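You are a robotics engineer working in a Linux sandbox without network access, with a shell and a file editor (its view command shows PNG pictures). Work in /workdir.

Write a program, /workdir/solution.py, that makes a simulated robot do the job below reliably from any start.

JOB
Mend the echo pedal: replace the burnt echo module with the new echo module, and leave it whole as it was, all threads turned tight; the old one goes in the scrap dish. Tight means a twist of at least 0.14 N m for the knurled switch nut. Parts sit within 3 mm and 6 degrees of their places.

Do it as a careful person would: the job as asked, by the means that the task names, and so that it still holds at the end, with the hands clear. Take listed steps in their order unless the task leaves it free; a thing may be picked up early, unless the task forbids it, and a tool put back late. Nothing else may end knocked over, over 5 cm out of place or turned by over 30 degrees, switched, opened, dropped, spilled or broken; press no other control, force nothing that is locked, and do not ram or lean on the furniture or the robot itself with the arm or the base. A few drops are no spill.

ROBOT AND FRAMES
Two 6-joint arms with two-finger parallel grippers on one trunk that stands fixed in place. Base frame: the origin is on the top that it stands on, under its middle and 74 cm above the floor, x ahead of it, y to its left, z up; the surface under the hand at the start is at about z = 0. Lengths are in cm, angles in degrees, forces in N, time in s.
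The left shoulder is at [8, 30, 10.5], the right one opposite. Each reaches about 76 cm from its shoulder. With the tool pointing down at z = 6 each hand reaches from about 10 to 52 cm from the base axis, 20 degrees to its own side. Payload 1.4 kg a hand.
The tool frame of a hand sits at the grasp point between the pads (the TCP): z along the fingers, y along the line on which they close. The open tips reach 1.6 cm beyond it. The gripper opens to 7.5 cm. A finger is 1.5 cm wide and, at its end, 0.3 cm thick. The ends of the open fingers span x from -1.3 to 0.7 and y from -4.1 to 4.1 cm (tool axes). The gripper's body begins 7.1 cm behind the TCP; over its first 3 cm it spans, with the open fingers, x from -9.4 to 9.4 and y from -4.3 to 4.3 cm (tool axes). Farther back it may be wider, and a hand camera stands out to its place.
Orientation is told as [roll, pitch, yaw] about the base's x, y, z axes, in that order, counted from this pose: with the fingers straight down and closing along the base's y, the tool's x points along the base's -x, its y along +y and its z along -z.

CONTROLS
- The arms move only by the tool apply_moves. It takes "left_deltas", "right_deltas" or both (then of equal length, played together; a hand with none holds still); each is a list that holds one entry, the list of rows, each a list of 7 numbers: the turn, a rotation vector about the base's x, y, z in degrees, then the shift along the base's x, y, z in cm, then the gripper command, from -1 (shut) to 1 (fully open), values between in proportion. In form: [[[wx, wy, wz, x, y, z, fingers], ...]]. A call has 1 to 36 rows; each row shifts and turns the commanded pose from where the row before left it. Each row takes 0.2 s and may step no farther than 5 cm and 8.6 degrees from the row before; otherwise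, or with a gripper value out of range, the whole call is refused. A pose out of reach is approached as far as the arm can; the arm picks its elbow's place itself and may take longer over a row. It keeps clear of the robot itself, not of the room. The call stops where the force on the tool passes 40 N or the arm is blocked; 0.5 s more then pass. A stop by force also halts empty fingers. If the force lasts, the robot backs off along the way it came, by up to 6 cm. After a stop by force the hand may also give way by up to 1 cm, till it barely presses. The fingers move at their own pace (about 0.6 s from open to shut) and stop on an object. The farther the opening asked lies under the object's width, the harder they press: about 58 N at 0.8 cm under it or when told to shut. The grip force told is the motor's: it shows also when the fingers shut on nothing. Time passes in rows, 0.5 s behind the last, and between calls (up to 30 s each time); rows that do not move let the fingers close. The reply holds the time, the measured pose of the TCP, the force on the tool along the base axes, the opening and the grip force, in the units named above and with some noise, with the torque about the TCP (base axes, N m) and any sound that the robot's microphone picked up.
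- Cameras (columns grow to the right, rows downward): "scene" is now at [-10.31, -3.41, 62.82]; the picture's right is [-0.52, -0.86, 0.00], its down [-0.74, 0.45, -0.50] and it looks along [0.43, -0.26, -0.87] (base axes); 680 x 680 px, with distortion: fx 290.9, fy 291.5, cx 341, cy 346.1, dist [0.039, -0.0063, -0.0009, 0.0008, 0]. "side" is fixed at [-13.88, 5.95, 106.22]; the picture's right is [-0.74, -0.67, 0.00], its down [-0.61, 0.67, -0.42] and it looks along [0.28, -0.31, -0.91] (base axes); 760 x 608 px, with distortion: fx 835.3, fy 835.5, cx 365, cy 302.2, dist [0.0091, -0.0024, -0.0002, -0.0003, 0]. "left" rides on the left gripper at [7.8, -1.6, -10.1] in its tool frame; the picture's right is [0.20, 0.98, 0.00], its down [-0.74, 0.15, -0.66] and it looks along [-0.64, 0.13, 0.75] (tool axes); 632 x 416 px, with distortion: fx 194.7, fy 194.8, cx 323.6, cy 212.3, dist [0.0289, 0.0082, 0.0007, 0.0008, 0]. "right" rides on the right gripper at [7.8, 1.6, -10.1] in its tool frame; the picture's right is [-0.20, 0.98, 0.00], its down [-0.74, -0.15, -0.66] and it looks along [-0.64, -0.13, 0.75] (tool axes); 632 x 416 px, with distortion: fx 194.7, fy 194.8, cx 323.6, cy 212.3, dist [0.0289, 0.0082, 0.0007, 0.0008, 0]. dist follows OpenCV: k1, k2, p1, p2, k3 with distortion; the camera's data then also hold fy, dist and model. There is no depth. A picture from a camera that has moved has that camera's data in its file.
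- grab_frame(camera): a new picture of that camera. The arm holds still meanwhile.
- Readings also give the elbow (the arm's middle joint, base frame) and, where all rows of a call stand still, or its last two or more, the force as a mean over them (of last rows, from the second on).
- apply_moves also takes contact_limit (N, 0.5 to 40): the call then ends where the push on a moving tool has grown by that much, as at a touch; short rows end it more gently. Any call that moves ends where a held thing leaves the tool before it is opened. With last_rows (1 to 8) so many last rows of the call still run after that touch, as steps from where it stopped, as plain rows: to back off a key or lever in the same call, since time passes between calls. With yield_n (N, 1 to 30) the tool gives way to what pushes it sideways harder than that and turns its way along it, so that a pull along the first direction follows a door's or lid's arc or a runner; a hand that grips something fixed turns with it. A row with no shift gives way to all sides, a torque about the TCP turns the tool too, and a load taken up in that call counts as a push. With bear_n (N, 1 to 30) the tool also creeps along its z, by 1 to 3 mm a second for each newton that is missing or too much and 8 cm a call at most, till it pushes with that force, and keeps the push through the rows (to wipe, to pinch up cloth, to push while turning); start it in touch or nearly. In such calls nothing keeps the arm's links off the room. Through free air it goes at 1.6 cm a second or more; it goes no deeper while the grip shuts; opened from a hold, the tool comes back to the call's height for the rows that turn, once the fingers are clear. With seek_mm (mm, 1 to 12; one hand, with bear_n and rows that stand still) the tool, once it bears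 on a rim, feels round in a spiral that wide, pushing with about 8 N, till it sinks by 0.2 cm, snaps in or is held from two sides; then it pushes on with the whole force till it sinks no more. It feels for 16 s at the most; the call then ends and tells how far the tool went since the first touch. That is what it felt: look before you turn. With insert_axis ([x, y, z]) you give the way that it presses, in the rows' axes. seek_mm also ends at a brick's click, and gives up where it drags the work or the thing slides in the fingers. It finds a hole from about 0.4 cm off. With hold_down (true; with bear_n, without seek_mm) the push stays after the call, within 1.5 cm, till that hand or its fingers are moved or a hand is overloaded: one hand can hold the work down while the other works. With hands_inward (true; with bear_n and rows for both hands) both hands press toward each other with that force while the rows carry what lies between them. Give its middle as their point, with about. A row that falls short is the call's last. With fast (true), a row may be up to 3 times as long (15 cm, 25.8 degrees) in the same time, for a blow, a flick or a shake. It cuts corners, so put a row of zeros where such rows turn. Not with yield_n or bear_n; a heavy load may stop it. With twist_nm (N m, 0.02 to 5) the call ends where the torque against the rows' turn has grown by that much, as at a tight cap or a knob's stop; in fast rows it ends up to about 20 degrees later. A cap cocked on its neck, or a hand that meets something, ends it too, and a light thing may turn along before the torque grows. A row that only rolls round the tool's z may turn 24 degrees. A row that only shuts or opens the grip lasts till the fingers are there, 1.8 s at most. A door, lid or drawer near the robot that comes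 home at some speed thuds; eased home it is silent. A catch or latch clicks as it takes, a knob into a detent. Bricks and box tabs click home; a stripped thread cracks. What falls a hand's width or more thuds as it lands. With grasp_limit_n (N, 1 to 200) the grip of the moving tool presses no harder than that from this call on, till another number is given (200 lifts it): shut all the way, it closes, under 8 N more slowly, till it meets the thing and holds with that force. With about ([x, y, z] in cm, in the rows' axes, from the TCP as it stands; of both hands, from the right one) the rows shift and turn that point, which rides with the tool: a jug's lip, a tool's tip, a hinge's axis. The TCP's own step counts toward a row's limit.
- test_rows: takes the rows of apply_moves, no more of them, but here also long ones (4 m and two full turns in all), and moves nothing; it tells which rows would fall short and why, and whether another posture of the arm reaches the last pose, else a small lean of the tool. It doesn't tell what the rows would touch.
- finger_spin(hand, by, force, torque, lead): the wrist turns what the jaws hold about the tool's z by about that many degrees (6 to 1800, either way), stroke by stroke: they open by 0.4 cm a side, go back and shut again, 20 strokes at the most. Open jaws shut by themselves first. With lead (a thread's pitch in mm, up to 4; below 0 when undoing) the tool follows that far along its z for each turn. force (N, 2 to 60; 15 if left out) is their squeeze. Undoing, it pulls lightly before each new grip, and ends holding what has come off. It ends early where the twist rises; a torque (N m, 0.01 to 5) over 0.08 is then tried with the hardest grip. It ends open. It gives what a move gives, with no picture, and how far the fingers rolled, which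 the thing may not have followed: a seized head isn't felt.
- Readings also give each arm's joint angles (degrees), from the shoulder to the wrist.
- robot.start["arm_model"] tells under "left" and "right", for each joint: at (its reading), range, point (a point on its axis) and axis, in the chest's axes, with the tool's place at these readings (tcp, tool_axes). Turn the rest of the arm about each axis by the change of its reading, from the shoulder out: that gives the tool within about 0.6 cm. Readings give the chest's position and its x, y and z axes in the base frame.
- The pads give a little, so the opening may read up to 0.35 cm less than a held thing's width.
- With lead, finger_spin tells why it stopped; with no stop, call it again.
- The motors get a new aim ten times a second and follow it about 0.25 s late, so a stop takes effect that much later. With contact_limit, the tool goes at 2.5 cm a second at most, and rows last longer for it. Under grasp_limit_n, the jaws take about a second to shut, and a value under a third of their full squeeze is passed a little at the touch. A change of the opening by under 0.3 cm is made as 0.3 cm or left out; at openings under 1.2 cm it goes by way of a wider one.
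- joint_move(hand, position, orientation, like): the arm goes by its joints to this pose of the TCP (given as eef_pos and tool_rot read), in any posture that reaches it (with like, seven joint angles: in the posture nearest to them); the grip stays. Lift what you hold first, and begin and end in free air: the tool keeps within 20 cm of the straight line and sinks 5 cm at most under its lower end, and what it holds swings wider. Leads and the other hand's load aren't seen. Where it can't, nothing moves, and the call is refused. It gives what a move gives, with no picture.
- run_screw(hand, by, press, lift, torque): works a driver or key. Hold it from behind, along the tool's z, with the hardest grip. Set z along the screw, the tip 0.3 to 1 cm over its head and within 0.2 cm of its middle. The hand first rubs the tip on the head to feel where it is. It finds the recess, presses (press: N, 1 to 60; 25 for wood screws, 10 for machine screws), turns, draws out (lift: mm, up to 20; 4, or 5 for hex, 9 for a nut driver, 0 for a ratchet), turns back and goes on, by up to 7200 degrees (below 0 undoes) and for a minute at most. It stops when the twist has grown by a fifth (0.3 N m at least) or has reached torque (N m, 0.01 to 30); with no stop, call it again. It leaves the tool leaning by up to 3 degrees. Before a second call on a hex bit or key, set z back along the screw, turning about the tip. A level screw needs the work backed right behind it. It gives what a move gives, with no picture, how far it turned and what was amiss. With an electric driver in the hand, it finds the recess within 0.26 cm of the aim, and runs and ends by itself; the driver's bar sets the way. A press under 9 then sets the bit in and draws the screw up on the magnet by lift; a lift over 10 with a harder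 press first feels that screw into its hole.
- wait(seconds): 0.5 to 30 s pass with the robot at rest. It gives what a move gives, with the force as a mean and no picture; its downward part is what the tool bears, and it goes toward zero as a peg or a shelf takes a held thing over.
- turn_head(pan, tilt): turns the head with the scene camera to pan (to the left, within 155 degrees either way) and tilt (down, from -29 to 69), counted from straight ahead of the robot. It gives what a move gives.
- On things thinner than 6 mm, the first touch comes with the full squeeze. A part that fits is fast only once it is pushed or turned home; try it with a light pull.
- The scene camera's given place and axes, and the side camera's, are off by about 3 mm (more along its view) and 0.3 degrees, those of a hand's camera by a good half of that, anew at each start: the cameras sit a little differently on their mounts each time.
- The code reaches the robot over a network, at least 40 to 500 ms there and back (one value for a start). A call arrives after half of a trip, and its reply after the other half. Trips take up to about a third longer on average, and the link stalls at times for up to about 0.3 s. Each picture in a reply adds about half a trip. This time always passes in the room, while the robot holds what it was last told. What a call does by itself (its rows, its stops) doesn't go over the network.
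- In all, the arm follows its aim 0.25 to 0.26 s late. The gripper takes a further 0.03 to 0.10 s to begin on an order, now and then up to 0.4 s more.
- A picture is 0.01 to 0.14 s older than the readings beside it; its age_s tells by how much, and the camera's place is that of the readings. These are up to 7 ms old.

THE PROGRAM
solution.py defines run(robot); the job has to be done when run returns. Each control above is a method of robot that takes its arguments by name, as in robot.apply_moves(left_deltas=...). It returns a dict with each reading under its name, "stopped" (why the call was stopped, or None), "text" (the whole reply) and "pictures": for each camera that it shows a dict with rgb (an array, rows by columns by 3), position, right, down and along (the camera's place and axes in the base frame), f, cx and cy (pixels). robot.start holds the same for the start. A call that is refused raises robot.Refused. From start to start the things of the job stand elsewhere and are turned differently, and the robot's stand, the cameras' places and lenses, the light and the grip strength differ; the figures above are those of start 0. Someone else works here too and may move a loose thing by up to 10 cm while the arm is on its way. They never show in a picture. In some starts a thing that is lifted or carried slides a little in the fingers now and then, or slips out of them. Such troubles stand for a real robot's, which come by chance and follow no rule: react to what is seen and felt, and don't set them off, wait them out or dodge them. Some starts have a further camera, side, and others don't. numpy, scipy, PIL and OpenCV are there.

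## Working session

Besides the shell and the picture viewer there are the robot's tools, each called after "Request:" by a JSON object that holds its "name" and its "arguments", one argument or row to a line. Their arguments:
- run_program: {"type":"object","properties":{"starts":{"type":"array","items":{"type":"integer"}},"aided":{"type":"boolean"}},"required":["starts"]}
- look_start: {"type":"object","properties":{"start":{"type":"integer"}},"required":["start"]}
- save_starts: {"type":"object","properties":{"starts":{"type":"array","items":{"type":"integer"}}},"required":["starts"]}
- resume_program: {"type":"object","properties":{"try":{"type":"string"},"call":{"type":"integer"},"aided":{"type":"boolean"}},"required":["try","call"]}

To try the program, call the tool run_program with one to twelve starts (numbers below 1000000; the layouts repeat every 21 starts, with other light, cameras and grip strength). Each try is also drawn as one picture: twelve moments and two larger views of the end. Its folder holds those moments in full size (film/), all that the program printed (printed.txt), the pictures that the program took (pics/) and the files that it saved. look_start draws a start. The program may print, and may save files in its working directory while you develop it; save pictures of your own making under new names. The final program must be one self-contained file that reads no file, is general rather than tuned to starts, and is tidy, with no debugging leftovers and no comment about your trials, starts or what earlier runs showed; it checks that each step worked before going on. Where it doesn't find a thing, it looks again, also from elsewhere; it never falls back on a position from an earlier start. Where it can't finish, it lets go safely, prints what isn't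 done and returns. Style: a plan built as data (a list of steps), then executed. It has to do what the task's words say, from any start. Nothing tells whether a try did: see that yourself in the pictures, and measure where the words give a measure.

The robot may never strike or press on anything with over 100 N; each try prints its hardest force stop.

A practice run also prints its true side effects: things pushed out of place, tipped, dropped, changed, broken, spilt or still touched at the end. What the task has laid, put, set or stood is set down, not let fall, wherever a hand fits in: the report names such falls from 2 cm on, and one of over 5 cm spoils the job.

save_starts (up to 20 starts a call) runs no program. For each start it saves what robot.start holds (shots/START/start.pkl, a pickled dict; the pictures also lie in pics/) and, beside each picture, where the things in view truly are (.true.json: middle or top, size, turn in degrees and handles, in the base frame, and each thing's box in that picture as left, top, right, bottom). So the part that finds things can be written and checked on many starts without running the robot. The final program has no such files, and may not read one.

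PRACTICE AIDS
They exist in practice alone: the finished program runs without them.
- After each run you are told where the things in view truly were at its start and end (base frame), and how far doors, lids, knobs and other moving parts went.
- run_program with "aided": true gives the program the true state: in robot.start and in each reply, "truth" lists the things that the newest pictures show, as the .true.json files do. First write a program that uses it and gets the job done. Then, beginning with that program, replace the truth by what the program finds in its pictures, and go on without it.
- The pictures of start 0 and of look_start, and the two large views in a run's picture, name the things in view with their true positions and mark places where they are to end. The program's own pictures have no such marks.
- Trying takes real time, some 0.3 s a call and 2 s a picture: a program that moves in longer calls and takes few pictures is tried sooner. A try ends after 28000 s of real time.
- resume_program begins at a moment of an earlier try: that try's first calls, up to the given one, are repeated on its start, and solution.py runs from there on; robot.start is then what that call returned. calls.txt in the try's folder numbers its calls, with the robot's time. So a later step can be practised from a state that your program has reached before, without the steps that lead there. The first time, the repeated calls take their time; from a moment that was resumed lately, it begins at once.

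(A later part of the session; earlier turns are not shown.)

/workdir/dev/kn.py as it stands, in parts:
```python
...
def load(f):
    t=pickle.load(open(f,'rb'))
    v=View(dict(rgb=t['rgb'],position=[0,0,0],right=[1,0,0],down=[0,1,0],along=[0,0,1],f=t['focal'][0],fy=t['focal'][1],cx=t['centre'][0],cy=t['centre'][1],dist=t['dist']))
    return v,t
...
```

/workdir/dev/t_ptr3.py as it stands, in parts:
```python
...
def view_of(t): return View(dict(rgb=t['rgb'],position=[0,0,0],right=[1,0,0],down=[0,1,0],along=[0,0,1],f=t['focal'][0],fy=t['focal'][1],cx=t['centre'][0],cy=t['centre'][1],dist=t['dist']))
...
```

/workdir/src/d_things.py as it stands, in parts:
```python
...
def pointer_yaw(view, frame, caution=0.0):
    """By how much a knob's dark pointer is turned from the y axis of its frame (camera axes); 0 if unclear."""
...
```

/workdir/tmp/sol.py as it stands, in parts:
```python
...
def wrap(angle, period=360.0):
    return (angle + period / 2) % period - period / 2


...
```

```bash
cd /workdir; cat src/d_things.py src/e_rig.py
```

```text
from c_vis import *

# ---------------------------------------------------------------- the things of the job

KNOB_X, SOCKET_X, SWITCH_X = (-6.21, -3.01, 0.2), 3.1, 6.3
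BOARD_Z, COVER_Z, DISH_FLOOR = 1.2, 3.7, 0.4
WOOD = np.array([0.16, -0.36])


def posts():
    """The shafts and the switch's neck, which stand out of the cover."""
    return ([Prism(circle(0.29, (x, 0)), 3.54, 4.71, (0.4, 0, 0.2)) for x in KNOB_X]
            + [Prism(circle(0.57, (SWITCH_X, 0)), 3.46, 4.48, (0.2, 0, 0.3)),
               Prism(circle(0.44, (SWITCH_X, 0)), 4.48, 5.28, (0.4, 0, 0.3))])


def board():
    """The base plate with its circuit board."""
    pieces = [Prism(rounded(15.8, 5.55), 0, 0.72, (0.4, 0, 0), 0.25),
              Prism(rounded(15.04, 4.81), 0.72, BOARD_Z, (0.7, 0, 0), 0.25),
              Prism(rounded(1.72, 1.72, at=(SWITCH_X, 0)), BOARD_Z, 3.46, (0.7, 1, 1)),
              Prism(rounded(2.68, 3.85, at=(SOCKET_X, 0)), BOARD_Z, 1.74, (0.4, 0.7, 0))]
    for x in KNOB_X:
        pieces += [Prism(circle(0.77, (x, 0)), BOARD_Z, 3.54, (1, 0, 0)),
                   Prism(circle(0.31, (x + 1.21, 1.65)), BOARD_Z, 2.21, (0.3, 0, 0.5))]
        pieces += [Mark([(x + side, -2.1, 1.43), (x + side, -1.3, 1.43)]) for side in (-0.71, 0.71)]
    return pieces


def cover_shape(x, z):
    holes = [loop(circle(0.385, (x + at, 0)), z + 3.1, 0.5) for at in KNOB_X]
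    holes.append(loop(circle(0.653, (x + SWITCH_X, 0)), z + 3.1, 0.5))
    return [Prism(rounded(16, 5.81, 0.45, (x, 0)), z, z + 3.1, (1, 0 if z else 0.7, 0.7), 0.25)] + holes


def knob_shape(x, z):
    return [Prism(circle(0.84, (x, 0)), z, z + 1.5)]


def pointer_yaw(view, frame, caution=0.0):
    """By how much a knob's dark pointer is turned from the y axis of its frame (camera axes); 0 if unclear."""
    def pixels(yaws, x, y):
        return view.project(carry(frame @ flat(yaw=yaws), stack(x, y, 1.59)))

    yaws = np.arange(-180.0, 180.0, 2)
    left, band, right = (view.tints(pixels(yaws, x, np.linspace(0.24, 0.62, 9)))[..., 2] for x in (-0.18, 0, 0.18))
    dark = np.median(np.minimum(left, right) - band, 1)
    yaw = yaws[np.argmax(dark)]
    x, y = np.mgrid[-0.36:0.36:19j, 0.08:0.72:14j]
    x, y = x[np.hypot(x, y) < 0.74], y[np.hypot(x, y) < 0.74]
    shading = np.linalg.qr(stack(1, x, y, x * x, x * y, y * y))[0]
    swings, shifts = np.mgrid[-16:16:129j, -0.15:0.15:61j].reshape(2, -1, 1)
    for _ in range(2):
        middle, ahead, aside = pixels(yaw, (0, 0, 0.1), (0.4, 0.5, 0.4))
        blur = np.hypot(0.09 / dot(aside - middle, unit(ahead - middle)[::-1] * [1, -1]), 0.035)
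        bars = np.exp(-0.5 * ((x - shifts + np.radians(swings) * y) / blur) ** 2)
        light = (sample(pixels([yaw], x, y), view.image)[0] ** 2).mean(-1)
        match = -unit(bars - bars @ shading @ shading.T) @ unit(light - light @ shading @ shading.T)
        best = np.argmax(match - 2 * shifts[:, 0] ** 2)
        yaw += swings[best, 0]
    log("pointer", dark.max(), wrap(yaw), 0, match[best])  # dev
    return float(wrap(yaw)) if min(dark.max() - 0.15, match[best] - 0.8) > caution else 0.0


def nut_shape(x, z):
    return [Prism(circle(1.04, (x, 0)), z, z + 0.9, (0.6, 0.3, 0.3)), loop(circle(0.62, (x, 0)), z + 0.9, 0.6)]


def module_shape(x, z):
    return [Prism(rounded(2.2, 3.4, at=(x, 0)), z, z + 1.8, (1, 0.3, 0.7))]


def dish_shape(x, z):
    return [Prism(rounded(11, 9, at=(x, 0)), z, z + 1.4, (1, 0.7, 1), 0.3)]


def leaflet_shape(x, z):
    corners = [(-21, -9.65, 0), (21, -9.65, 0), (21, 5.5, 26.5), (-21, 5.5, 26.5), (-21, -9.65, 0)]
    return [Mark(np.array(corners) + [x, 0, z], pitch=0.5)]


def blocks_of(shape):
    return [piece.block() for piece in shape if isinstance(piece, Prism)]


class Thing:
    """Something on the table. Its frame has its origin under its middle; tint is its colour against the
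    table's, with the leeway for it; it looks the same after a turn by period; heading is its yaw, roughly."""

    def __init__(self, name, build, size, tint=None, period=180):
        self.name, self.shape, self.size = name, build(0, 0), np.array(size, float)
        self.tint, self.period, self.round = tint, period, size[0] == size[1]
        self.blocks = blocks_of(self.shape)
        self.frame, self.heading, self.seated, self.hand, self.pointed = None, None, False, None, False


class Dish(Thing):
    def __init__(self, name, tint):
        super().__init__(name, dish_shape, (11, 9, 1.4), tint)
        self.heading = 0.0
        walls = [rounded(11, 0.4, at=(0, 4.3 * side)) for side in (1, -1)]
        walls += [rounded(0.4, 9, at=(5.3 * side, 0)) for side in (1, -1)]
        self.blocks = blocks_of([Prism(wall, 0, 1.4) for wall in walls] + [Prism(rounded(11, 9), 0, DISH_FLOOR)])

    def holds(self, frame, margin=0.0):
        if frame is None or self.frame is None:
            return False
        return bool(np.all(np.abs(carry(inv(self.frame), frame[:3, 3])[:2]) < self.size[:2] / 2 - margin))


class Leaflet(Thing):
    def __init__(self):
        super().__init__("leaflet", leaflet_shape, (42, 19.3, 26.5))
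        self.blocks = [Block(pose((0, -0.9, 12.25), turn((-29.8, 0, 0))), (21.0, 2.0, 15.3))]


class Part(Thing):
    """A part of the pedal. It is seated, held (its frame is then in the tool's axes) or lies loose.
    seat: its x and z in the pedal; clear: the lift that takes it off its seat; pinch: the height of the
    fingertips over its foot; spans: its widths for the evenly spaced turns of the hand that take it."""

    def __init__(self, name, build, size, tint, period, seat, clear, pinch, spans):
        super().__init__(name, build, size, tint, period)
        self.build, self.seat = build, flat(seat[0], 0, seat[1])
        self.clear, self.entry, self.pinch, self.spans = clear, min(clear, 1.85), pinch, np.array(spans)
        self.wide, self.pointed = size[0] > 4, build is knob_shape
        self.seated, self.lift, self.fitted = True, 0.0, False
        x, y = (np.linspace(-1, 1, 1 + int(np.ceil(s / 1.6))) * (s / 2 - 0.4) for s in self.size[:2])
        self.beads = stack(*np.meshgrid(x, y, [0.4, self.size[2] - 0.4]), 0.4).reshape(-1, 4)


class Pedal(Thing):
    """The base with the parts that are seated on it."""

    def __init__(self, parts):
        super().__init__("pedal", cover_shape, (16, 5.8, COVER_Z), period=360)
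        self.parts, self.posts, self.board = parts, posts(), board()
        self.assemble()

    def assemble(self):
        shut = self.parts["cover"].seated
        self.tint = self.parts["cover"].tint if shut else (-0.65, 0.08, 0.42)
        self.shape = self.posts + (self.board[:1] if shut else self.board)
        self.blocks = blocks_of(self.shape)
        self.shape = self.posts if shut else self.shape
        for part in self.parts.values():
            if part.seated and not (shut and part.seat[2, 3] == BOARD_Z):
                self.shape = self.shape + part.build(part.seat[0, 3], part.seat[2, 3] + part.lift)


def make_parts():
    parts = [Part(f"knob {k + 1}", knob_shape, (1.7, 1.7, 1.55), (-0.15, 0.19, 0.13), 360, (x, 3.8), 0.95, 0.3,
                  [1.7] * 360) for k, x in enumerate(KNOB_X)]
    parts.append(Part("nut", nut_shape, (2.15, 2.15, 0.9), (-0.15, 0.28, 0.2), 0, (SWITCH_X, COVER_Z), 1.6, 0.22,
                      [2.15] * 360))
    parts.append(Part("cover", cover_shape, (16, 5.8, 3.1), (-0.73, 0.35, 0.38), 360, (0, 0.6), 4.7, 1.3,
                      [5.8] * 2))
    for name, tint in (("burnt module", (0.0, 0.2, 0.2)), ("new module", (0.35, -0.15, 0.3))):
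        parts.append(Part(name, module_shape, (2.2, 3.4, 1.8), tint, 180, (SOCKET_X, BOARD_Z), 0.6, 1.02,
                          [3.4, 2.2] * 2))
    parts[-1].seated = False
    return {part.name: part for part in parts}
from d_things import *

# ---------------------------------------------------------------- the robot and what is known of its errors

PLAY = 0.3
PEDAL, PART, STATES = slice(26, 29), slice(29, 35), 35
FLOOR_SPREAD = spread_of(0.02, 0.02, 0.02, 0.12, 0.12, 0.12)


class Belief:
    """A Kalman estimate: for each arm six steady joint errors, six from play and the tool's length,
    then the pedal's x, y and yaw, then a step of the part that is being handled, in its own axes."""

    def __init__(self):
        self.mean = np.zeros(STATES)
        self.cov = spread_of(*([1.8] * 6 + [PLAY] * 6 + [0.25]) * 2, *[1.0] * 9)
        self.mean[[12, 25]] = -0.25

    def drift(self, slots, travel):
        """Joints that travel lose their play's state, and their steady errors wander a little."""
        keep = np.ones(STATES)
        keep[slots[6:12]] = np.exp(-travel / 6)
        self.mean *= keep
        self.cov *= np.outer(keep, keep)
        self.cov[slots[:12], slots[:12]] += np.r_[0.0008 * travel, PLAY ** 2 * (1 - keep[slots[6:12]] ** 2)]

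    def recast(self, slots, slopes, spread):
        """Lets the errors of some entries follow from all by slopes, with a spread of their own on top."""
        change = np.eye(STATES)
        change[slots] = slopes
        self.cov = change @ self.cov @ change.T
        self.cov[slots, slots] += spread

    def learn(self, slopes, spread, step, information):
        cross = self.cov @ slopes.T
        self.mean += cross @ np.linalg.solve(spread, step)
        self.cov -= cross @ information @ np.linalg.solve(np.eye(6) + spread @ information, cross.T)
        self.cov = (self.cov + self.cov.T) / 2


class Hand:
    """read: the tool's pose by the motors; sent: where they aim; command: the same without the lead that sag and
    friction take up; tool: where it is thought to be; snags: poses at which the present step has gone wrong."""

    def __init__(self, rig, side, first_slot, start):
        self.rig, self.side, self.slots = rig, side, np.arange(first_slot, first_slot + 13)
        chest = pose(start["chest position"], np.array(start["chest axes"], float).T)
        self.link = Linkage(start["arm_model"][side], chest)
        self.read, self.part, self.duty, self.snags = None, None, None, []
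        self.note(start)
        self.command, self.sent, self.opening = self.read, pose(self.read[:3, 3], DOWN), self.width
        self.told_mount = inv(self.read) @ View(start["pictures"][side]).told
        self.mount, self.mounts = self.told_mount, []

    def note(self, reply):
        angles = Rotation.from_euler("xyz", reply[self.side + "_tool_rot"], degrees=True)
        self.arrive(pose(reply[self.side + "_eef_pos"], angles.as_matrix() @ DOWN))
        self.width = reply[self.side + "_width"]
        self.force = np.array(reply.get(self.side + "_mean force", reply[self.side + "_force"]))
        self.moment = np.array(reply[self.side + "_moment"])

    def arrive(self, read):
        if self.read is not None:
            self.rig.belief.drift(self.slots, np.maximum(np.abs(self.link.angles_to(read, self.read)) - 0.1, 0))
        self.read = read

    def true(self, read):
        errors = self.rig.belief.mean[self.slots]
        return self.link.bend(read, errors[:6] + errors[6:12]) @ pose((0, 0, errors[12]))

    def aim(self, tool):
        errors = self.rig.belief.mean[self.slots]
        return self.link.bend(tool @ pose((0, 0, -errors[12])), -errors[:6] - errors[6:12])

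    @property
    def tool(self):
        return self.true(self.read)

    def slopes(self, frame):
        """How a frame that rides on the tool steps, in its own axes, with each entry of the belief."""
        tool, out = self.tool, np.zeros((6, STATES))
        jacobian = self.link.jacobian(tool)
        steps = np.column_stack([jacobian, jacobian, np.r_[tool[:3, 2], 0, 0, 0]])
        steps[:3] += np.cross(np.radians(steps[3:].T), frame[:3, 3] - tool[:3, 3]).T
        out[:, self.slots] = np.kron(np.eye(2), frame[:3, :3].T) @ steps
        return out

    def beads(self, tools=None, width=None):
        """The arm and what it holds as spheres."""
        tools = self.tool if tools is None else tools
        beads = self.link.beads(tools, self.width if width is None else width)
        return np.concatenate([beads, placed(tools @ self.part.frame, self.part.beads)], -2) if self.part else beads

    def fit_mount(self, view):
        """Finds the camera's place on the hand from the outline of the empty, open fingers."""
        if self.part is None and self.opening > 2.4 and self.width > self.opening - 0.2 and len(self.mounts) < 7:
            fit = fit_edges(view, finger_lines(self.width), inv(self.mount), spread_of(0.3, 0.3, 0.3, 0.1, 0.1, 0.1),
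                            reaches=(8, 6, 4, 3, 2, 2), expected=inv(self.told_mount))
            log("mount", self.side, fit.match, gap(inv(fit.frame), self.told_mount))  # dev
            if fit.match > 0.75:
                self.mounts.append(gap(inv(fit.frame), self.told_mount))
                self.mount = nudge(self.told_mount, np.median(self.mounts, 0))

    def follow(self, aims, **limits):
        """Leads the command through poses, mostly one row each; tells if "twist" or "reach" ended that early."""
        lead, rows, sent = self.link.angles_to(self.sent, self.command), [], [self.sent]
        for aim in self.link.bend(np.array(aims), lead):
            step = gap(aim, sent[-1])
            count = 1 + int(max(norm(step[:3]) / 4.5, norm(step[3:]) / 8.4))
            rows += [[*map(float, step[[3, 4, 5, 0, 1, 2]] / count), float(min(self.opening / 3.75 - 1, 1))]] * count
            sent += list(nudge(sent[-1], np.outer(np.arange(1, count + 1) / count, step)))
        for first in range(0, len(rows), 36):
            reply = self.rig.call("apply_moves", **{self.side + "_deltas": [rows[first:first + 36]]}, **limits)
            if reply["stopped"] and limits and "torque" in reply["stopped"]:
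                return "twist"
            if reply["stopped"]:
                raise Trouble(f"the {self.side} hand was {reply['stopped']}")
            short = re.search(r"out of reach.*?row (\d+).*?short by ([\d.]+) cm and ([\d.]+)", reply["text"])
            last = min(first + (int(short[1]) if short else 36), len(rows))
            back = gap(sent[last - 1], sent[last])
            lack = float(short[2]) + float(short[3]) / 3 if short else 0.0
            self.sent = nudge(sent[last], back * min(lack / (norm(back[:3]) + norm(back[3:]) / 3 + 0.01), 1))
            self.command = self.link.bend(self.sent, -lead)
            if short:
                return "reach"
        return None

    def expect_at(self, goal, tolerance):
        self.command, left = self.read, gap(goal, self.tool)
        if tolerance > 2 and norm(left[:3]) > 1.5: log("leftover", self.side, tolerance, left)  # dev
        if norm(left[:3]) > tolerance or norm(left[3:]) > 5 + 4 * tolerance:
            raise NoWay(f"the {self.side} hand did not get to its goal")

    def glide(self, goals, pace=2.5):
        """Moves through free air along straight lines to true poses, at pace cm a row. On a long way it halts
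        once before the end, to allow for the arm's sag there."""
        corners = np.array([self.link.coordinates(tool) for tool in [self.true(self.command), *goals]])
        points = []
        for a, b in zip(corners, corners[1:]):
            count = int(np.ceil(max(norm(b[:3] - a[:3]) / pace, (norm(b[3:5] - a[3:5]) + abs(b[5] - a[5])) / 7.5)))
            points += list(np.linspace(a, b, count + 1)[1:])
        if norm(corners[-1, :3] - corners[0, :3]) > 20:
            self.follow(self.aim(tool_at(points[:-4])))
            self.expect_at(tool_at(points[-5]), 5.0)
            points = points[-4:]
        if points:
            self.follow(self.aim(tool_at(points)))
        self.expect_at(goals[-1], 3.0)

    def settle(self, goal, tolerance=0.05, rounds=4):
        """Works off what is left between the tool and a goal in free air."""
        for _ in range(rounds):
            step = gap(self.aim(goal), self.read)
            if norm(step[:3]) < tolerance and norm(step[3:]) < 14 * tolerance + 0.2:
                break
            self.shift(0.85 * step, int(max(norm(step[:3]) / 1.0, norm(step[3:]) / 5)) + 1)
            self.command = self.read
        log("settled", self.side, gap(goal, self.tool), "lag", self.link.angles_to(self.sent, self.read))  # dev
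        self.expect_at(goal, 1.0)

    def shift(self, step, rows=1):
        """Steps the command on, wherever the tool is; for moves in touch with something."""
        step = np.r_[step, np.zeros(6 - len(step))]
        self.follow(nudge(self.command, np.outer(np.arange(1, rows + 1) / rows, step)))

    def ease(self):
        """Brings the command back to the tool, so that it no longer presses."""
        for slack in (0.4, 0.7, 0.7):
            lead = gap(self.read, self.command)
            if norm(lead[:3]) > slack or norm(lead[3:]) > 5:
                log("ease", self.side, lead)  # dev
                angles = self.link.angles_to(self.command, self.read)
                shares = np.linspace(1, 0, int(max(norm(lead[:3]) / 1.0, norm(lead[3:]) / 3)) + 2)[1:]
                self.follow([self.link.bend(self.read, share * angles) for share in shares])
        self.command = self.read

    def press(self, force):
        """Leads the command on so that the tool, which is in touch, pushes down with a force."""
        self.follow([self.link.lead_for(self.read, f) for f in [*np.arange(3, force, 2.5), force, force, force]])
        if self.force[2] < force / 2:
            raise Trouble(f"the {self.side} hand does not press as it should")

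    def touch_down(self, depth):
        """Goes down by about depth until something bears the tool; tells whether anything did."""
        self.shift((0, 0, -depth - 0.3), 2 + int(depth / 0.2))
        for _ in range(8):
            log("touch", self.side, gap(self.read, self.command), self.force)  # dev
            if self.read[2, 3] - self.command[2, 3] > 0.4:
                return True
            self.shift((0, 0, -0.3), 2)
        return False

    def rise(self, height):
        self.ease()
        self.shift((0, 0, height), 1 + int(height / 0.6))
        self.command = self.read

    def grip(self, opening):
        self.opening = opening
        self.follow([self.command])


class Rig:
    def __init__(self, robot):
        self.robot, self.belief = robot, Belief()
        self.hands = [Hand(self, side, 13 * k, robot.start) for k, side in enumerate(("left", "right"))]
        self.heard = ""

    def other(self, hand):
        return self.hands[hand is self.hands[0]]

    def call(self, control, **arguments):
        try:
            reply = getattr(self.robot, control)(**arguments)
        except self.robot.Refused as refusal:
            raise Trouble(f"{control} was refused: {refusal}") from refusal
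        if "left_eef_pos" in reply:
            for hand in self.hands:
                hand.note(reply)
                if reply["stopped"]:
                    hand.command = hand.sent = hand.read
        self.heard += "".join(line for line in reply["text"].splitlines() if line.startswith("heard"))
        return reply
```

```bash
cd /workdir; cat src/c_vis.py; cat tmp/p3.py
```

```text
from b_arm import *

# ---------------------------------------------------------------- shapes and their edges in a picture


class View:
    """One picture with its camera; told is the camera's pose as the robot gives it."""

    def __init__(self, picture):
        self.rgb = np.asarray(picture["rgb"])
        axes = np.column_stack([picture[k] for k in ("right", "down", "along")])
        self.told = pose(picture["position"], Rotation.from_matrix(axes).as_matrix())
        self.focal = np.array([picture["f"], picture.get("fy", picture["f"])], float)
        self.centre = np.array([picture["cx"], picture["cy"]], float)
        self.dist = np.asarray(picture.get("dist", np.zeros(5)), float)
        self.size = np.array(self.rgb.shape[1::-1])
        self.image = np.sqrt(self.rgb.astype(np.float32) / 255 + 0.04)
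        self.kept = {}

    def project(self, points):
        """Pixels of points given in the camera's axes."""
        z = np.maximum(points[..., 2], 0.05)
        x, y = points[..., 0] / z, points[..., 1] / z
        k1, k2, p1, p2, k3 = self.dist
        r2 = np.minimum(x * x + y * y, 5.0)
        scale = 1 + r2 * (k1 + r2 * (k2 + r2 * k3))
        u = x * scale + 2 * p1 * x * y + p2 * (r2 + 2 * x * x)
        v = y * scale + p1 * (r2 + 2 * y * y) + 2 * p2 * x * y
        return np.stack([u, v], -1) * self.focal + self.centre

    def inside(self, pixels, margin=2):
        return np.all((pixels >= margin) & (pixels <= self.size - 1 - margin), axis=-1)

    def smooth(self, blur):
        if blur not in self.kept:
            self.kept[blur] = cv2.GaussianBlur(self.image, (0, 0), blur)
        return self.kept[blur]

    def slopes(self, blur):
        """The colour gradient's structure tensor (xx, xy, yy) at each pixel."""
        if -blur not in self.kept:
            dy, dx = np.gradient(self.smooth(blur), axis=(0, 1))
            self.kept[-blur] = np.stack([(dx * dx).sum(2), (dx * dy).sum(2), (dy * dy).sum(2)], -1)
        return self.kept[-blur]

    def tints(self, pixels):
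        """Red and blue against green, and brightness, all as logarithms."""
        red, green, blue = np.moveaxis(np.log(sample(pixels, self.smooth(0.6)) ** 2 - 0.016), -1, 0)
        return stack(red - green, blue - green, green)


def sample(pixels, image):
    grid = np.ascontiguousarray(pixels, np.float32)
    return cv2.remap(image, grid, None, cv2.INTER_LINEAR, borderMode=cv2.BORDER_REPLICATE)


def rounded(length, width, radius=0.0, at=(0.0, 0.0)):
    """Outline of a rectangle with round corners, counter-clockwise."""
    points = []
    for k, corner in enumerate([(1, 1), (-1, 1), (-1, -1), (1, -1)]):
        angles = np.radians(90 * k + np.linspace(0, 90, 4 if radius else 1))
        middle = np.array(corner) * [length / 2 - radius, width / 2 - radius]
        points += list(middle + radius * np.c_[np.cos(angles), np.sin(angles)])
    return np.array(points) + at


def circle(radius, at=(0.0, 0.0)):
    angles = np.linspace(0, 2 * np.pi, 32 if radius > 0.5 else 16, endpoint=False)
    return radius * np.c_[np.cos(angles), np.sin(angles)] + at


def stitches(starts, ends, pitch):
    """Evenly spread points on line segments, with their directions and the segment of each."""
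    lengths = norm(ends - starts, 1)
    counts = np.maximum(np.round(lengths / pitch), 1).astype(int)
    owner = np.repeat(np.arange(len(starts)), counts)
    share = (np.concatenate([np.arange(c) for c in counts]) + 0.5) / counts[owner]
    return starts[owner] + share[:, None] * (ends - starts)[owner], unit(ends - starts)[owner], owner


class Solid:
    """A convex body that hides what lies behind it."""

    def __init__(self, corners):
        self.corners = np.asarray(corners, float)
        self.planes = np.unique(ConvexHull(self.corners).equations.round(6), axis=0)

    def hides(self, eye, points, grow=0.0):
        normals, offsets = self.planes[:, :3], self.planes[:, 3] - grow
        start = normals @ eye + offsets
        slope = (points - eye) @ normals.T
        cut = -start / np.where(np.abs(slope) < 1e-9, 1e-9, slope)
        enter = np.where(slope < 0, cut, 0.0).max(1)
        return enter < np.minimum(np.where(slope >= 0, cut, 1.0).min(1), 1.0)


class Balls:
    """Spheres that hide what lies behind them."""

    def __init__(self, beads):
        self.beads = beads

    def hides(self, eye, points, grow=0.0):
        centres, length = self.beads[:, :3] - eye, norm(points - eye, 1)[:, None]
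        along = unit(points - eye) @ centres.T
        aside = dot(centres, centres) - along ** 2 + (along - np.clip(along, 0, length)) ** 2
        return (aside < (self.beads[:, 3] + grow) ** 2).any(1)


class Prism(Solid):
    """An upright convex prism; weights tell the trust in its top, foot and side edges."""

    def __init__(self, outline, foot, top, weights=(1.0, 0.5, 1.0), pitch=0.18):
        self.rings = [stack(*outline.T, top), stack(*outline.T, foot)]
        super().__init__(np.vstack(self.rings))
        self.weights = weights
        self.rims = [stitches(ring, np.roll(ring, -1, 0), pitch) for ring in self.rings]
        self.ribs = stitches(self.rings[1], self.rings[0], pitch)
        self.outward = np.cross(np.roll(self.rings[1], -1, 0) - self.rings[1], UP)

    def edges(self, eye):
        front = dot(eye - self.rings[1], self.outward) > 0
        above, below = eye[2] > self.rings[0][0, 2], eye[2] < self.rings[1][0, 2]
        shown = (front | above, front | below, front != np.roll(front, 1))
        for (points, ways, owner), seen, weight in zip([*self.rims, self.ribs], shown, self.weights):
            yield points[seen[owner]], ways[seen[owner]], weight

    def block(self):
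        middle, half = self.corners.mean(0), np.ptp(self.corners, axis=0) / 2
        slack = half[0] + half[1] - (self.corners - middle)[:, :2].sum(1).max()
        return Block(pose(middle), half, slack / (2 - np.sqrt(2)))


class Block(Solid):
    """A box with round upright edges, as an obstacle."""

    def __init__(self, frame, half, radius=0.0):
        super().__init__(carry(frame, stack(*np.meshgrid(*[[-1, 1]] * 3)).reshape(-1, 3) * half))
        self.back, self.core, self.radius = inv(frame), np.array(half) - [radius, radius, 0], radius

    def distance(self, points):
        x, y, z = (np.abs(carry(self.back, points)) - self.core).T
        aside = np.hypot(np.maximum(x, 0), np.maximum(y, 0)) + np.minimum(np.maximum(x, y), 0) - self.radius
        return np.hypot(np.maximum(aside, 0), np.maximum(z, 0)) + np.minimum(np.maximum(aside, z), 0)


class Mark:
    """A line through points: a printed outline, the rim of a hole or a silhouette."""

    def __init__(self, points, weight=1.0, pitch=0.18):
        points = np.asarray(points, float)
        self.points, self.ways, _ = stitches(points[:-1], points[1:], pitch)
        self.weight = weight

    def edges(self, eye):
        yield self.points, self.ways, self.weight


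def loop(outline, z, weight=1.0):
    return Mark(stack(*np.vstack([outline, outline[:1]]).T, z), weight)


def unhidden(points, blockers):
    """Which points (camera axes) no blocker (solid, its frame in the camera's axes, margin) hides."""
    seen = points[:, 2] > 1.0
    for solid, place, grow in blockers:
        back = inv(place)
        seen[seen] = ~solid.hides(back[:3, 3], carry(back, points[seen]), grow)
    return seen


def visible_edges(shape, frame, blockers=()):
    """Points, directions and weights of the edges that a camera sees of a shape at frame (camera axes)."""
    eye = inv(frame)[:3, 3]
    found = [(p, d, np.full(len(p), w)) for piece in shape for p, d, w in piece.edges(eye) if w]
    points, ways, weights = (np.concatenate(column) for column in zip(*found))
    own = [(piece, frame, -0.01) for piece in shape if isinstance(piece, Solid)]
    seen = unhidden(carry(frame, points + 0.05 * unit(eye - points)), own + list(blockers))
    return points[seen], ways[seen], weights[seen]


def normals_in(view, points, ways):
    pixels = view.project(points)
    return pixels, unit(view.project(points + 0.01 * ways) - pixels)[..., ::-1] * [1, -1]


def edge_strengths(view, pixels, across, blur):
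    """The squared colour gradient across lines and along them."""
    xx, xy, yy = np.moveaxis(sample(pixels, view.slopes(blur)), -1, 0)
    mine = xx * across[..., 0] ** 2 + 2 * xy * across[..., 0] * across[..., 1] + yy * across[..., 1] ** 2
    return np.maximum(mine, 0), np.maximum(xx + yy - mine, 1e-12)


def edge_scores(view, edges, frames, blur=1.0):
    """How well the edges lie on the picture's own, from 0 to 1, at each of the frames."""
    points, ways, weights = edges
    scores = []
    for batch in np.array_split(frames, 1 + len(frames) * max(len(points), 20) // 300000):
        pixels, across = normals_in(view, carry(batch, points), ways @ batch[:, :3, :3].transpose(0, 2, 1))
        mine, others = np.sqrt(edge_strengths(view, pixels, across, blur))
        strength = np.maximum(mine - others, 0) * np.hypot(blur, 1)
        scores.append((strength / (strength + 0.03) * view.inside(pixels)) @ weights / weights.sum())
    return np.concatenate(scores)


def edge_offsets(view, pixels, across, reach):
    """Distance (px) to the nearest clear edge along each normal, and how clear it is."""
    steps = np.arange(-reach - 1, reach + 1.01, 0.5)
    profile = sample(pixels[:, None] + across[:, None] * steps[:, None], view.smooth(0.6))
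    slope, steps = norm(profile[:, 2:] - profile[:, :-2], 2), steps[1:-1]
    peak = (slope[:, 1:-1] >= slope[:, :-2]) & (slope[:, 1:-1] >= slope[:, 2:])
    liking = np.sqrt(slope) * np.exp(-0.5 * (steps / (0.55 * reach)) ** 2)
    best, rows = np.argmax(liking[:, 1:-1] * peak, 1) + 1, np.arange(len(pixels))
    a, b, c = (slope[rows, best + k] for k in (-1, 0, 1))
    offsets = steps[best] + 0.5 * np.clip(0.5 * (a - c) / np.minimum(a - 2 * b + c, -1e-6), -1, 1)
    return offsets, np.clip((b - 0.015) / 0.04, 0, 1) * peak.any(1)


class Fit:
    """A shape's frame in a camera's axes; match is the share of its edges found, seen their number."""

    def __init__(self, frame, match=0.0, seen=0.0, information=np.zeros((6, 6))):
        self.frame, self.match, self.seen, self.information = frame, match, seen, information


def fit_edges(view, shape, frame, spread, blockers=(), reaches=(4, 3, 2, 2, 2), expected=None):
    """Draws a shape onto a picture's edges. spread: covariance of a step from expected, in its own axes."""
    expected = frame if expected is None else expected
    firmness = np.linalg.inv(spread)
    probes = nudge(np.eye(4), 1e-3 * np.eye(6))
    for reach in reaches:
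        points, ways, weights = visible_edges(shape, frame, blockers)
        pixels, across = normals_in(view, carry(frame, points), ways @ frame[:3, :3].T)
        keep = view.inside(pixels, 4)
        if keep.sum() < 8:
            return Fit(frame)
        points, weights, pixels, across = points[keep], weights[keep], pixels[keep], across[keep]
        offsets, clear = edge_offsets(view, pixels, across, reach)
        moves = dot(view.project(carry(frame @ probes, points)) - pixels, across).T / 1e-3
        drift, step = own_gap(frame, expected), np.zeros(6)
        for scale in reach * np.array([1.0, 0.6, 0.4, 0.3, 0.3, 0.3]):
            trust = weights * clear / (1 + ((offsets - moves @ step) / scale) ** 2) ** 2 * (2.0 / reach) ** 2
            information = moves.T @ (moves * trust[:, None])
            step = np.linalg.solve(information + firmness, moves.T @ (trust * offsets) - firmness @ drift)
        frame = frame @ nudge(np.eye(4), step)
    mine, others = edge_strengths(view, (pixels + offsets[:, None] * across)[None], across[None], 1.0)
    found = (np.abs(offsets - moves @ step) < 1.2) * (clear > 0.2) * np.clip(3 * mine / (mine + others) - 1.2, 0, 1)[0]
    return Fit(frame, float(found @ weights / weights.sum()), float(weights.sum()), information)


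def search(view, shape, frame, shift, swing, spread, blockers=(), tries=3):
    """Looks for a shape within shift (cm, in x and y) and swing (degrees) of frame; gives the best fit."""
    edges = visible_edges(shape, frame, blockers)
    if len(edges[0]) < 8:
        return Fit(frame)
    edges = [column[::1 + len(column) // 160] for column in edges]
    size, pixel = norm(edges[0][:, :2], 1).max(), norm(frame[:3, 3]) / view.focal[0]
    shift = np.broadcast_to(shift, 2)
    pitch = max(1.5 * pixel, np.sqrt(shift.prod()) / 16)
    xs, ys = (np.arange(-np.ceil(s / pitch), np.ceil(s / pitch) + 0.5) * pitch for s in shift)
    count = int(np.radians(swing) * size / pitch / 1.5 + 0.5)
    yaws = np.arange(-count, count + 1) * swing / max(count, 1)
    x, y, yaw = (column.ravel() for column in np.meshgrid(xs, ys, yaws))
    frames = frame @ flat(x, y, 0, yaw)
    blur = float(np.clip(np.round(0.7 * pitch / pixel), 1, 4))
    scores, fits = edge_scores(view, edges, frames, blur), []
    for _ in range(tries):
        best = int(np.argmax(scores))
        fits.append(fit_edges(view, shape, frames[best], spread, blockers, (2 + 2 * blur, 2 + blur, 3, 2, 2, 2)))
        apart = norm(stack(x - x[best], y - y[best], np.radians(yaw - yaw[best]) * size), 1)
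        scores = np.where(apart < 3 * pitch, -1, scores)
    return max(fits, key=lambda fit: fit.match * np.sqrt(fit.seen))


def locate(view, shape, expected, spread, blockers, turns):
    """Fits a shape anywhere within a spread round where it is expected; turns: whether its yaw shows."""
    sigma, starts = np.sqrt(np.diag(spread)), [expected]
    if sigma[:2].max() > 0.2:
        starts = [expected @ nudge(np.eye(4), k * spread[2] / sigma[2]) for k in (0, 1.3, -1.3)]
        starts = [search(view, shape, start, 2.5 * sigma[:2].max(), 2.5 * sigma[5] * turns, spread, blockers).frame
                  for start in starts[:3 if sigma[2] > 0.7 else 1]]
    fits = [fit_edges(view, shape, start, spread, blockers, (5, 4, 3, 2, 2, 2), expected) for start in starts]
    return max(fits, key=lambda fit: fit.match)


def finger_lines(width):
    """The fingers' outline as their own camera sees it, in the tool's axes."""
    outer = [(0.7, 0.27, 1.5), (0.7, 0.735, -1.1), (0.71, 2.18, -4.6)]
    inner = [(0.55, 0, 1.6), (-0.46, 0, 1.6), (-2.33, 0.04, -0.6), (-4.52, 0.2, -3.0)]
    return [Mark((np.array(line) + [0, width / 2, 0]) * [1, sign, 1], pitch=0.12)
            for sign in (1, -1) for line in (outer, inner)]


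def gripper(width):
    """The fingers and the gripper's body as solids, in the tool's axes."""
    tip = [(0.7, 0, 1.6), (-0.46, 0, 1.6), (0.7, 0.27, 1.6), (-0.46, 0.27, 1.6)]
    waist = [(0.7, 0, -1.1), (0.7, 0.74, -1.1), (-2.8, 0, -1.1), (-2.8, 0.5, -1.1)]
    root = [(0.7, 0, -5.6), (0.7, 2.6, -5.6), (-6.9, 0, -5.6), (-6.9, 1.0, -5.6)]
    fingers = [Solid((np.array(part) + [0, width / 2, 0]) * [1, sign, 1])
               for sign in (1, -1) for part in (tip + waist, waist + root)]
    return fingers + [Prism(rounded(10.2, max(width + 5.2, 8.6), at=(-4.4, 0)), -20, -5.6, pitch=9)]
import sys; sys.path.insert(0,'/workdir/dev')
from t_ptr3 import *
import time
D=pickle.load(open('/workdir/tmp/ptr.pkl','rb')); t0=time.time()
for kind,c in (('seat',0),('observe',0.1)):
    R=np.array([(pointer_yaw(view_of(d),d['frame'],c),w) for f,k,first,d,w in D if k==kind]); m=R[:,0]!=0
    report(f'{kind} unseen {np.sum(~m)}',wrap(R[m,0]-R[m,1]))
print((time.time()-t0)/len(D))
```

```bash
cd /workdir; export OMP_NUM_THREADS=1 OPENBLAS_NUM_THREADS=1; cat dev/t_ptr3.py | head -60; cat > tmp/p4.py <<'EOF'
import sys; sys.path.insert(0,'/workdir/dev')
from t_ptr3 import *
import builtins
last=[]
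def lg(*a): last.append(a)
builtins.log=lg
D=pickle.load(open('/workdir/tmp/ptr.pkl','rb'))
for kind,c in (('seat',0),('observe',0.1)):
    rows=[]
    for f,k,first,d,w in D:
        if k!=kind: continue
        last.clear()
        y=pointer_yaw(view_of(d),d['frame'],c)
        a=last[-1]
        rows.append((a[1],a[4],a[2],w))
        if y==0 and kind=='seat': print(f,first,np.round(a[1:],2),w)
    R=np.array(rows)
    if kind=='observe':
        for lo,hi in ((0,.7),(.7,.8),(.8,.85),(.85,.9),(.9,.95),(.95,1)):
            m=(R[:,1]>lo)&(R[:,1]<=hi)
            e=wrap(R[m,2]-R[m,3])
            print(lo,hi,m.sum(),np.round(np.sqrt((e**2).mean()),2) if m.any() else '', np.round(np.abs(e).max(),1) if m.any() else '', np.round(np.median(R[m,0]),2) if m.any() else '')
EOF
python tmp/p4.py
```

```text
import sys,glob,pickle,re,os; sys.path.insert(0,'/workdir/dev')
from kn import *
def data():
    out=[]
    for run in sorted(glob.glob('/workdir/runs/03[89]_*')+glob.glob('/workdir/runs/04[1-9]_*')):
        if not os.path.exists(run+'/out.txt'): continue
        last={}
        for l in open(run+'/out.txt'):
            w=l.split()
            if len(w)>4 and w[1]=='pointer': last[int(w[0])]=(float(w[3])+float(w[4]))*(float(w[2])>0.25)
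            m=re.match(r'(\d+)\s+TRUTH (observe|seat) knob (\d) believed \[(.*?)\] true \[(.*?)\] tilt (\d+)',l)
            if m and (int(m[1]) in last or m[2]=='seat') and int(m[6])<4:
                n=int(m[1]); b=float(m[4].split()[-1]); t=float(m[5].split()[-1]); f=glob.glob(f'{run}/tr/{n:04d}_knob*')
                if not f or abs(t)>30: continue
                d=pickle.load(open(f[0],'rb')); v,_=load(f[0])
                c=v.project(carry(d['frame'],(0,0,1.2))).round().astype(int)
                if c.min()<30: continue
                d={k:d[k] for k in ('rgb','frame','focal','centre','dist')}
                d['rgb']=d['rgb'][c[1]-30:c[1]+30,c[0]-30:c[0]+30].copy(); d['centre']=d['centre']-c+30
                out.append((f[0],m[2],n in last,d,t-(b-last[n]) if m[2]=='observe' else t))
    return out
def view_of(t): return View(dict(rgb=t['rgb'],position=[0,0,0],right=[1,0,0],down=[0,1,0],along=[0,0,1],f=t['focal'][0],fy=t['focal'][1],cx=t['centre'][0],cy=t['centre'][1],dist=t['dist']))
def report(name,E):
    E=np.array(E); print(name,len(E),'rms %.2f med %.2f mean %.2f p90 %.1f p98 %.1f max %.1f'%(np.sqrt(np.mean(np.clip(E,-10,10)**2)),np.median(np.abs(E)),np.clip(E,-10,10).mean(),*np.percentile(np.abs(E),[90,98,100])))
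if __name__=='__main__':
    D=data(); pickle.dump(D,open('/workdir/tmp/ptr.pkl','wb'))
    for kind in (('seat',False),('observe',True)):
        report(kind,[wrap(pointer_yaw(view_of(d),d['frame'])-want) for f,k,first,d,want in D if (k,first)==kind])
/workdir/runs/038_start3/tr/0826_knob3.pkl False [0.67 0.   0.   0.98] 0.0
/workdir/runs/038_start3/tr/0839_knob3.pkl False [0.73 7.5  0.   0.77] 0.0
/workdir/runs/038_start9/tr/0891_knob3.pkl False [0.55 0.   0.   0.98] 0.0
/workdir/runs/039_start12/tr/0809_knob2.pkl False [0.71 0.   0.   0.98] 1.0
/workdir/runs/039_start23/tr/0746_knob2.pkl False [0.5  0.   0.   0.97] 0.0
/workdir/runs/041_start17/tr/1087_knob1.pkl False [ 0.31 -7.5   0.    0.77] -1.0
/workdir/runs/042_start16/tr/0889_knob2.pkl False [0.83 0.   0.   0.98] 0.0
/workdir/runs/042_start50/tr/0912_knob1.pkl False [0.65 0.   0.   0.98] -1.0
0 0.7 42 91.82 176.9 0.02
0.7 0.8 25 59.9 176.2 0.47
0.8 0.85 23 1.71 3.9 0.72
0.85 0.9 39 1.98 7.5 0.75
0.9 0.95 75 1.66 5.9 0.65
0.95 1 116 1.2 3.9 0.73
```

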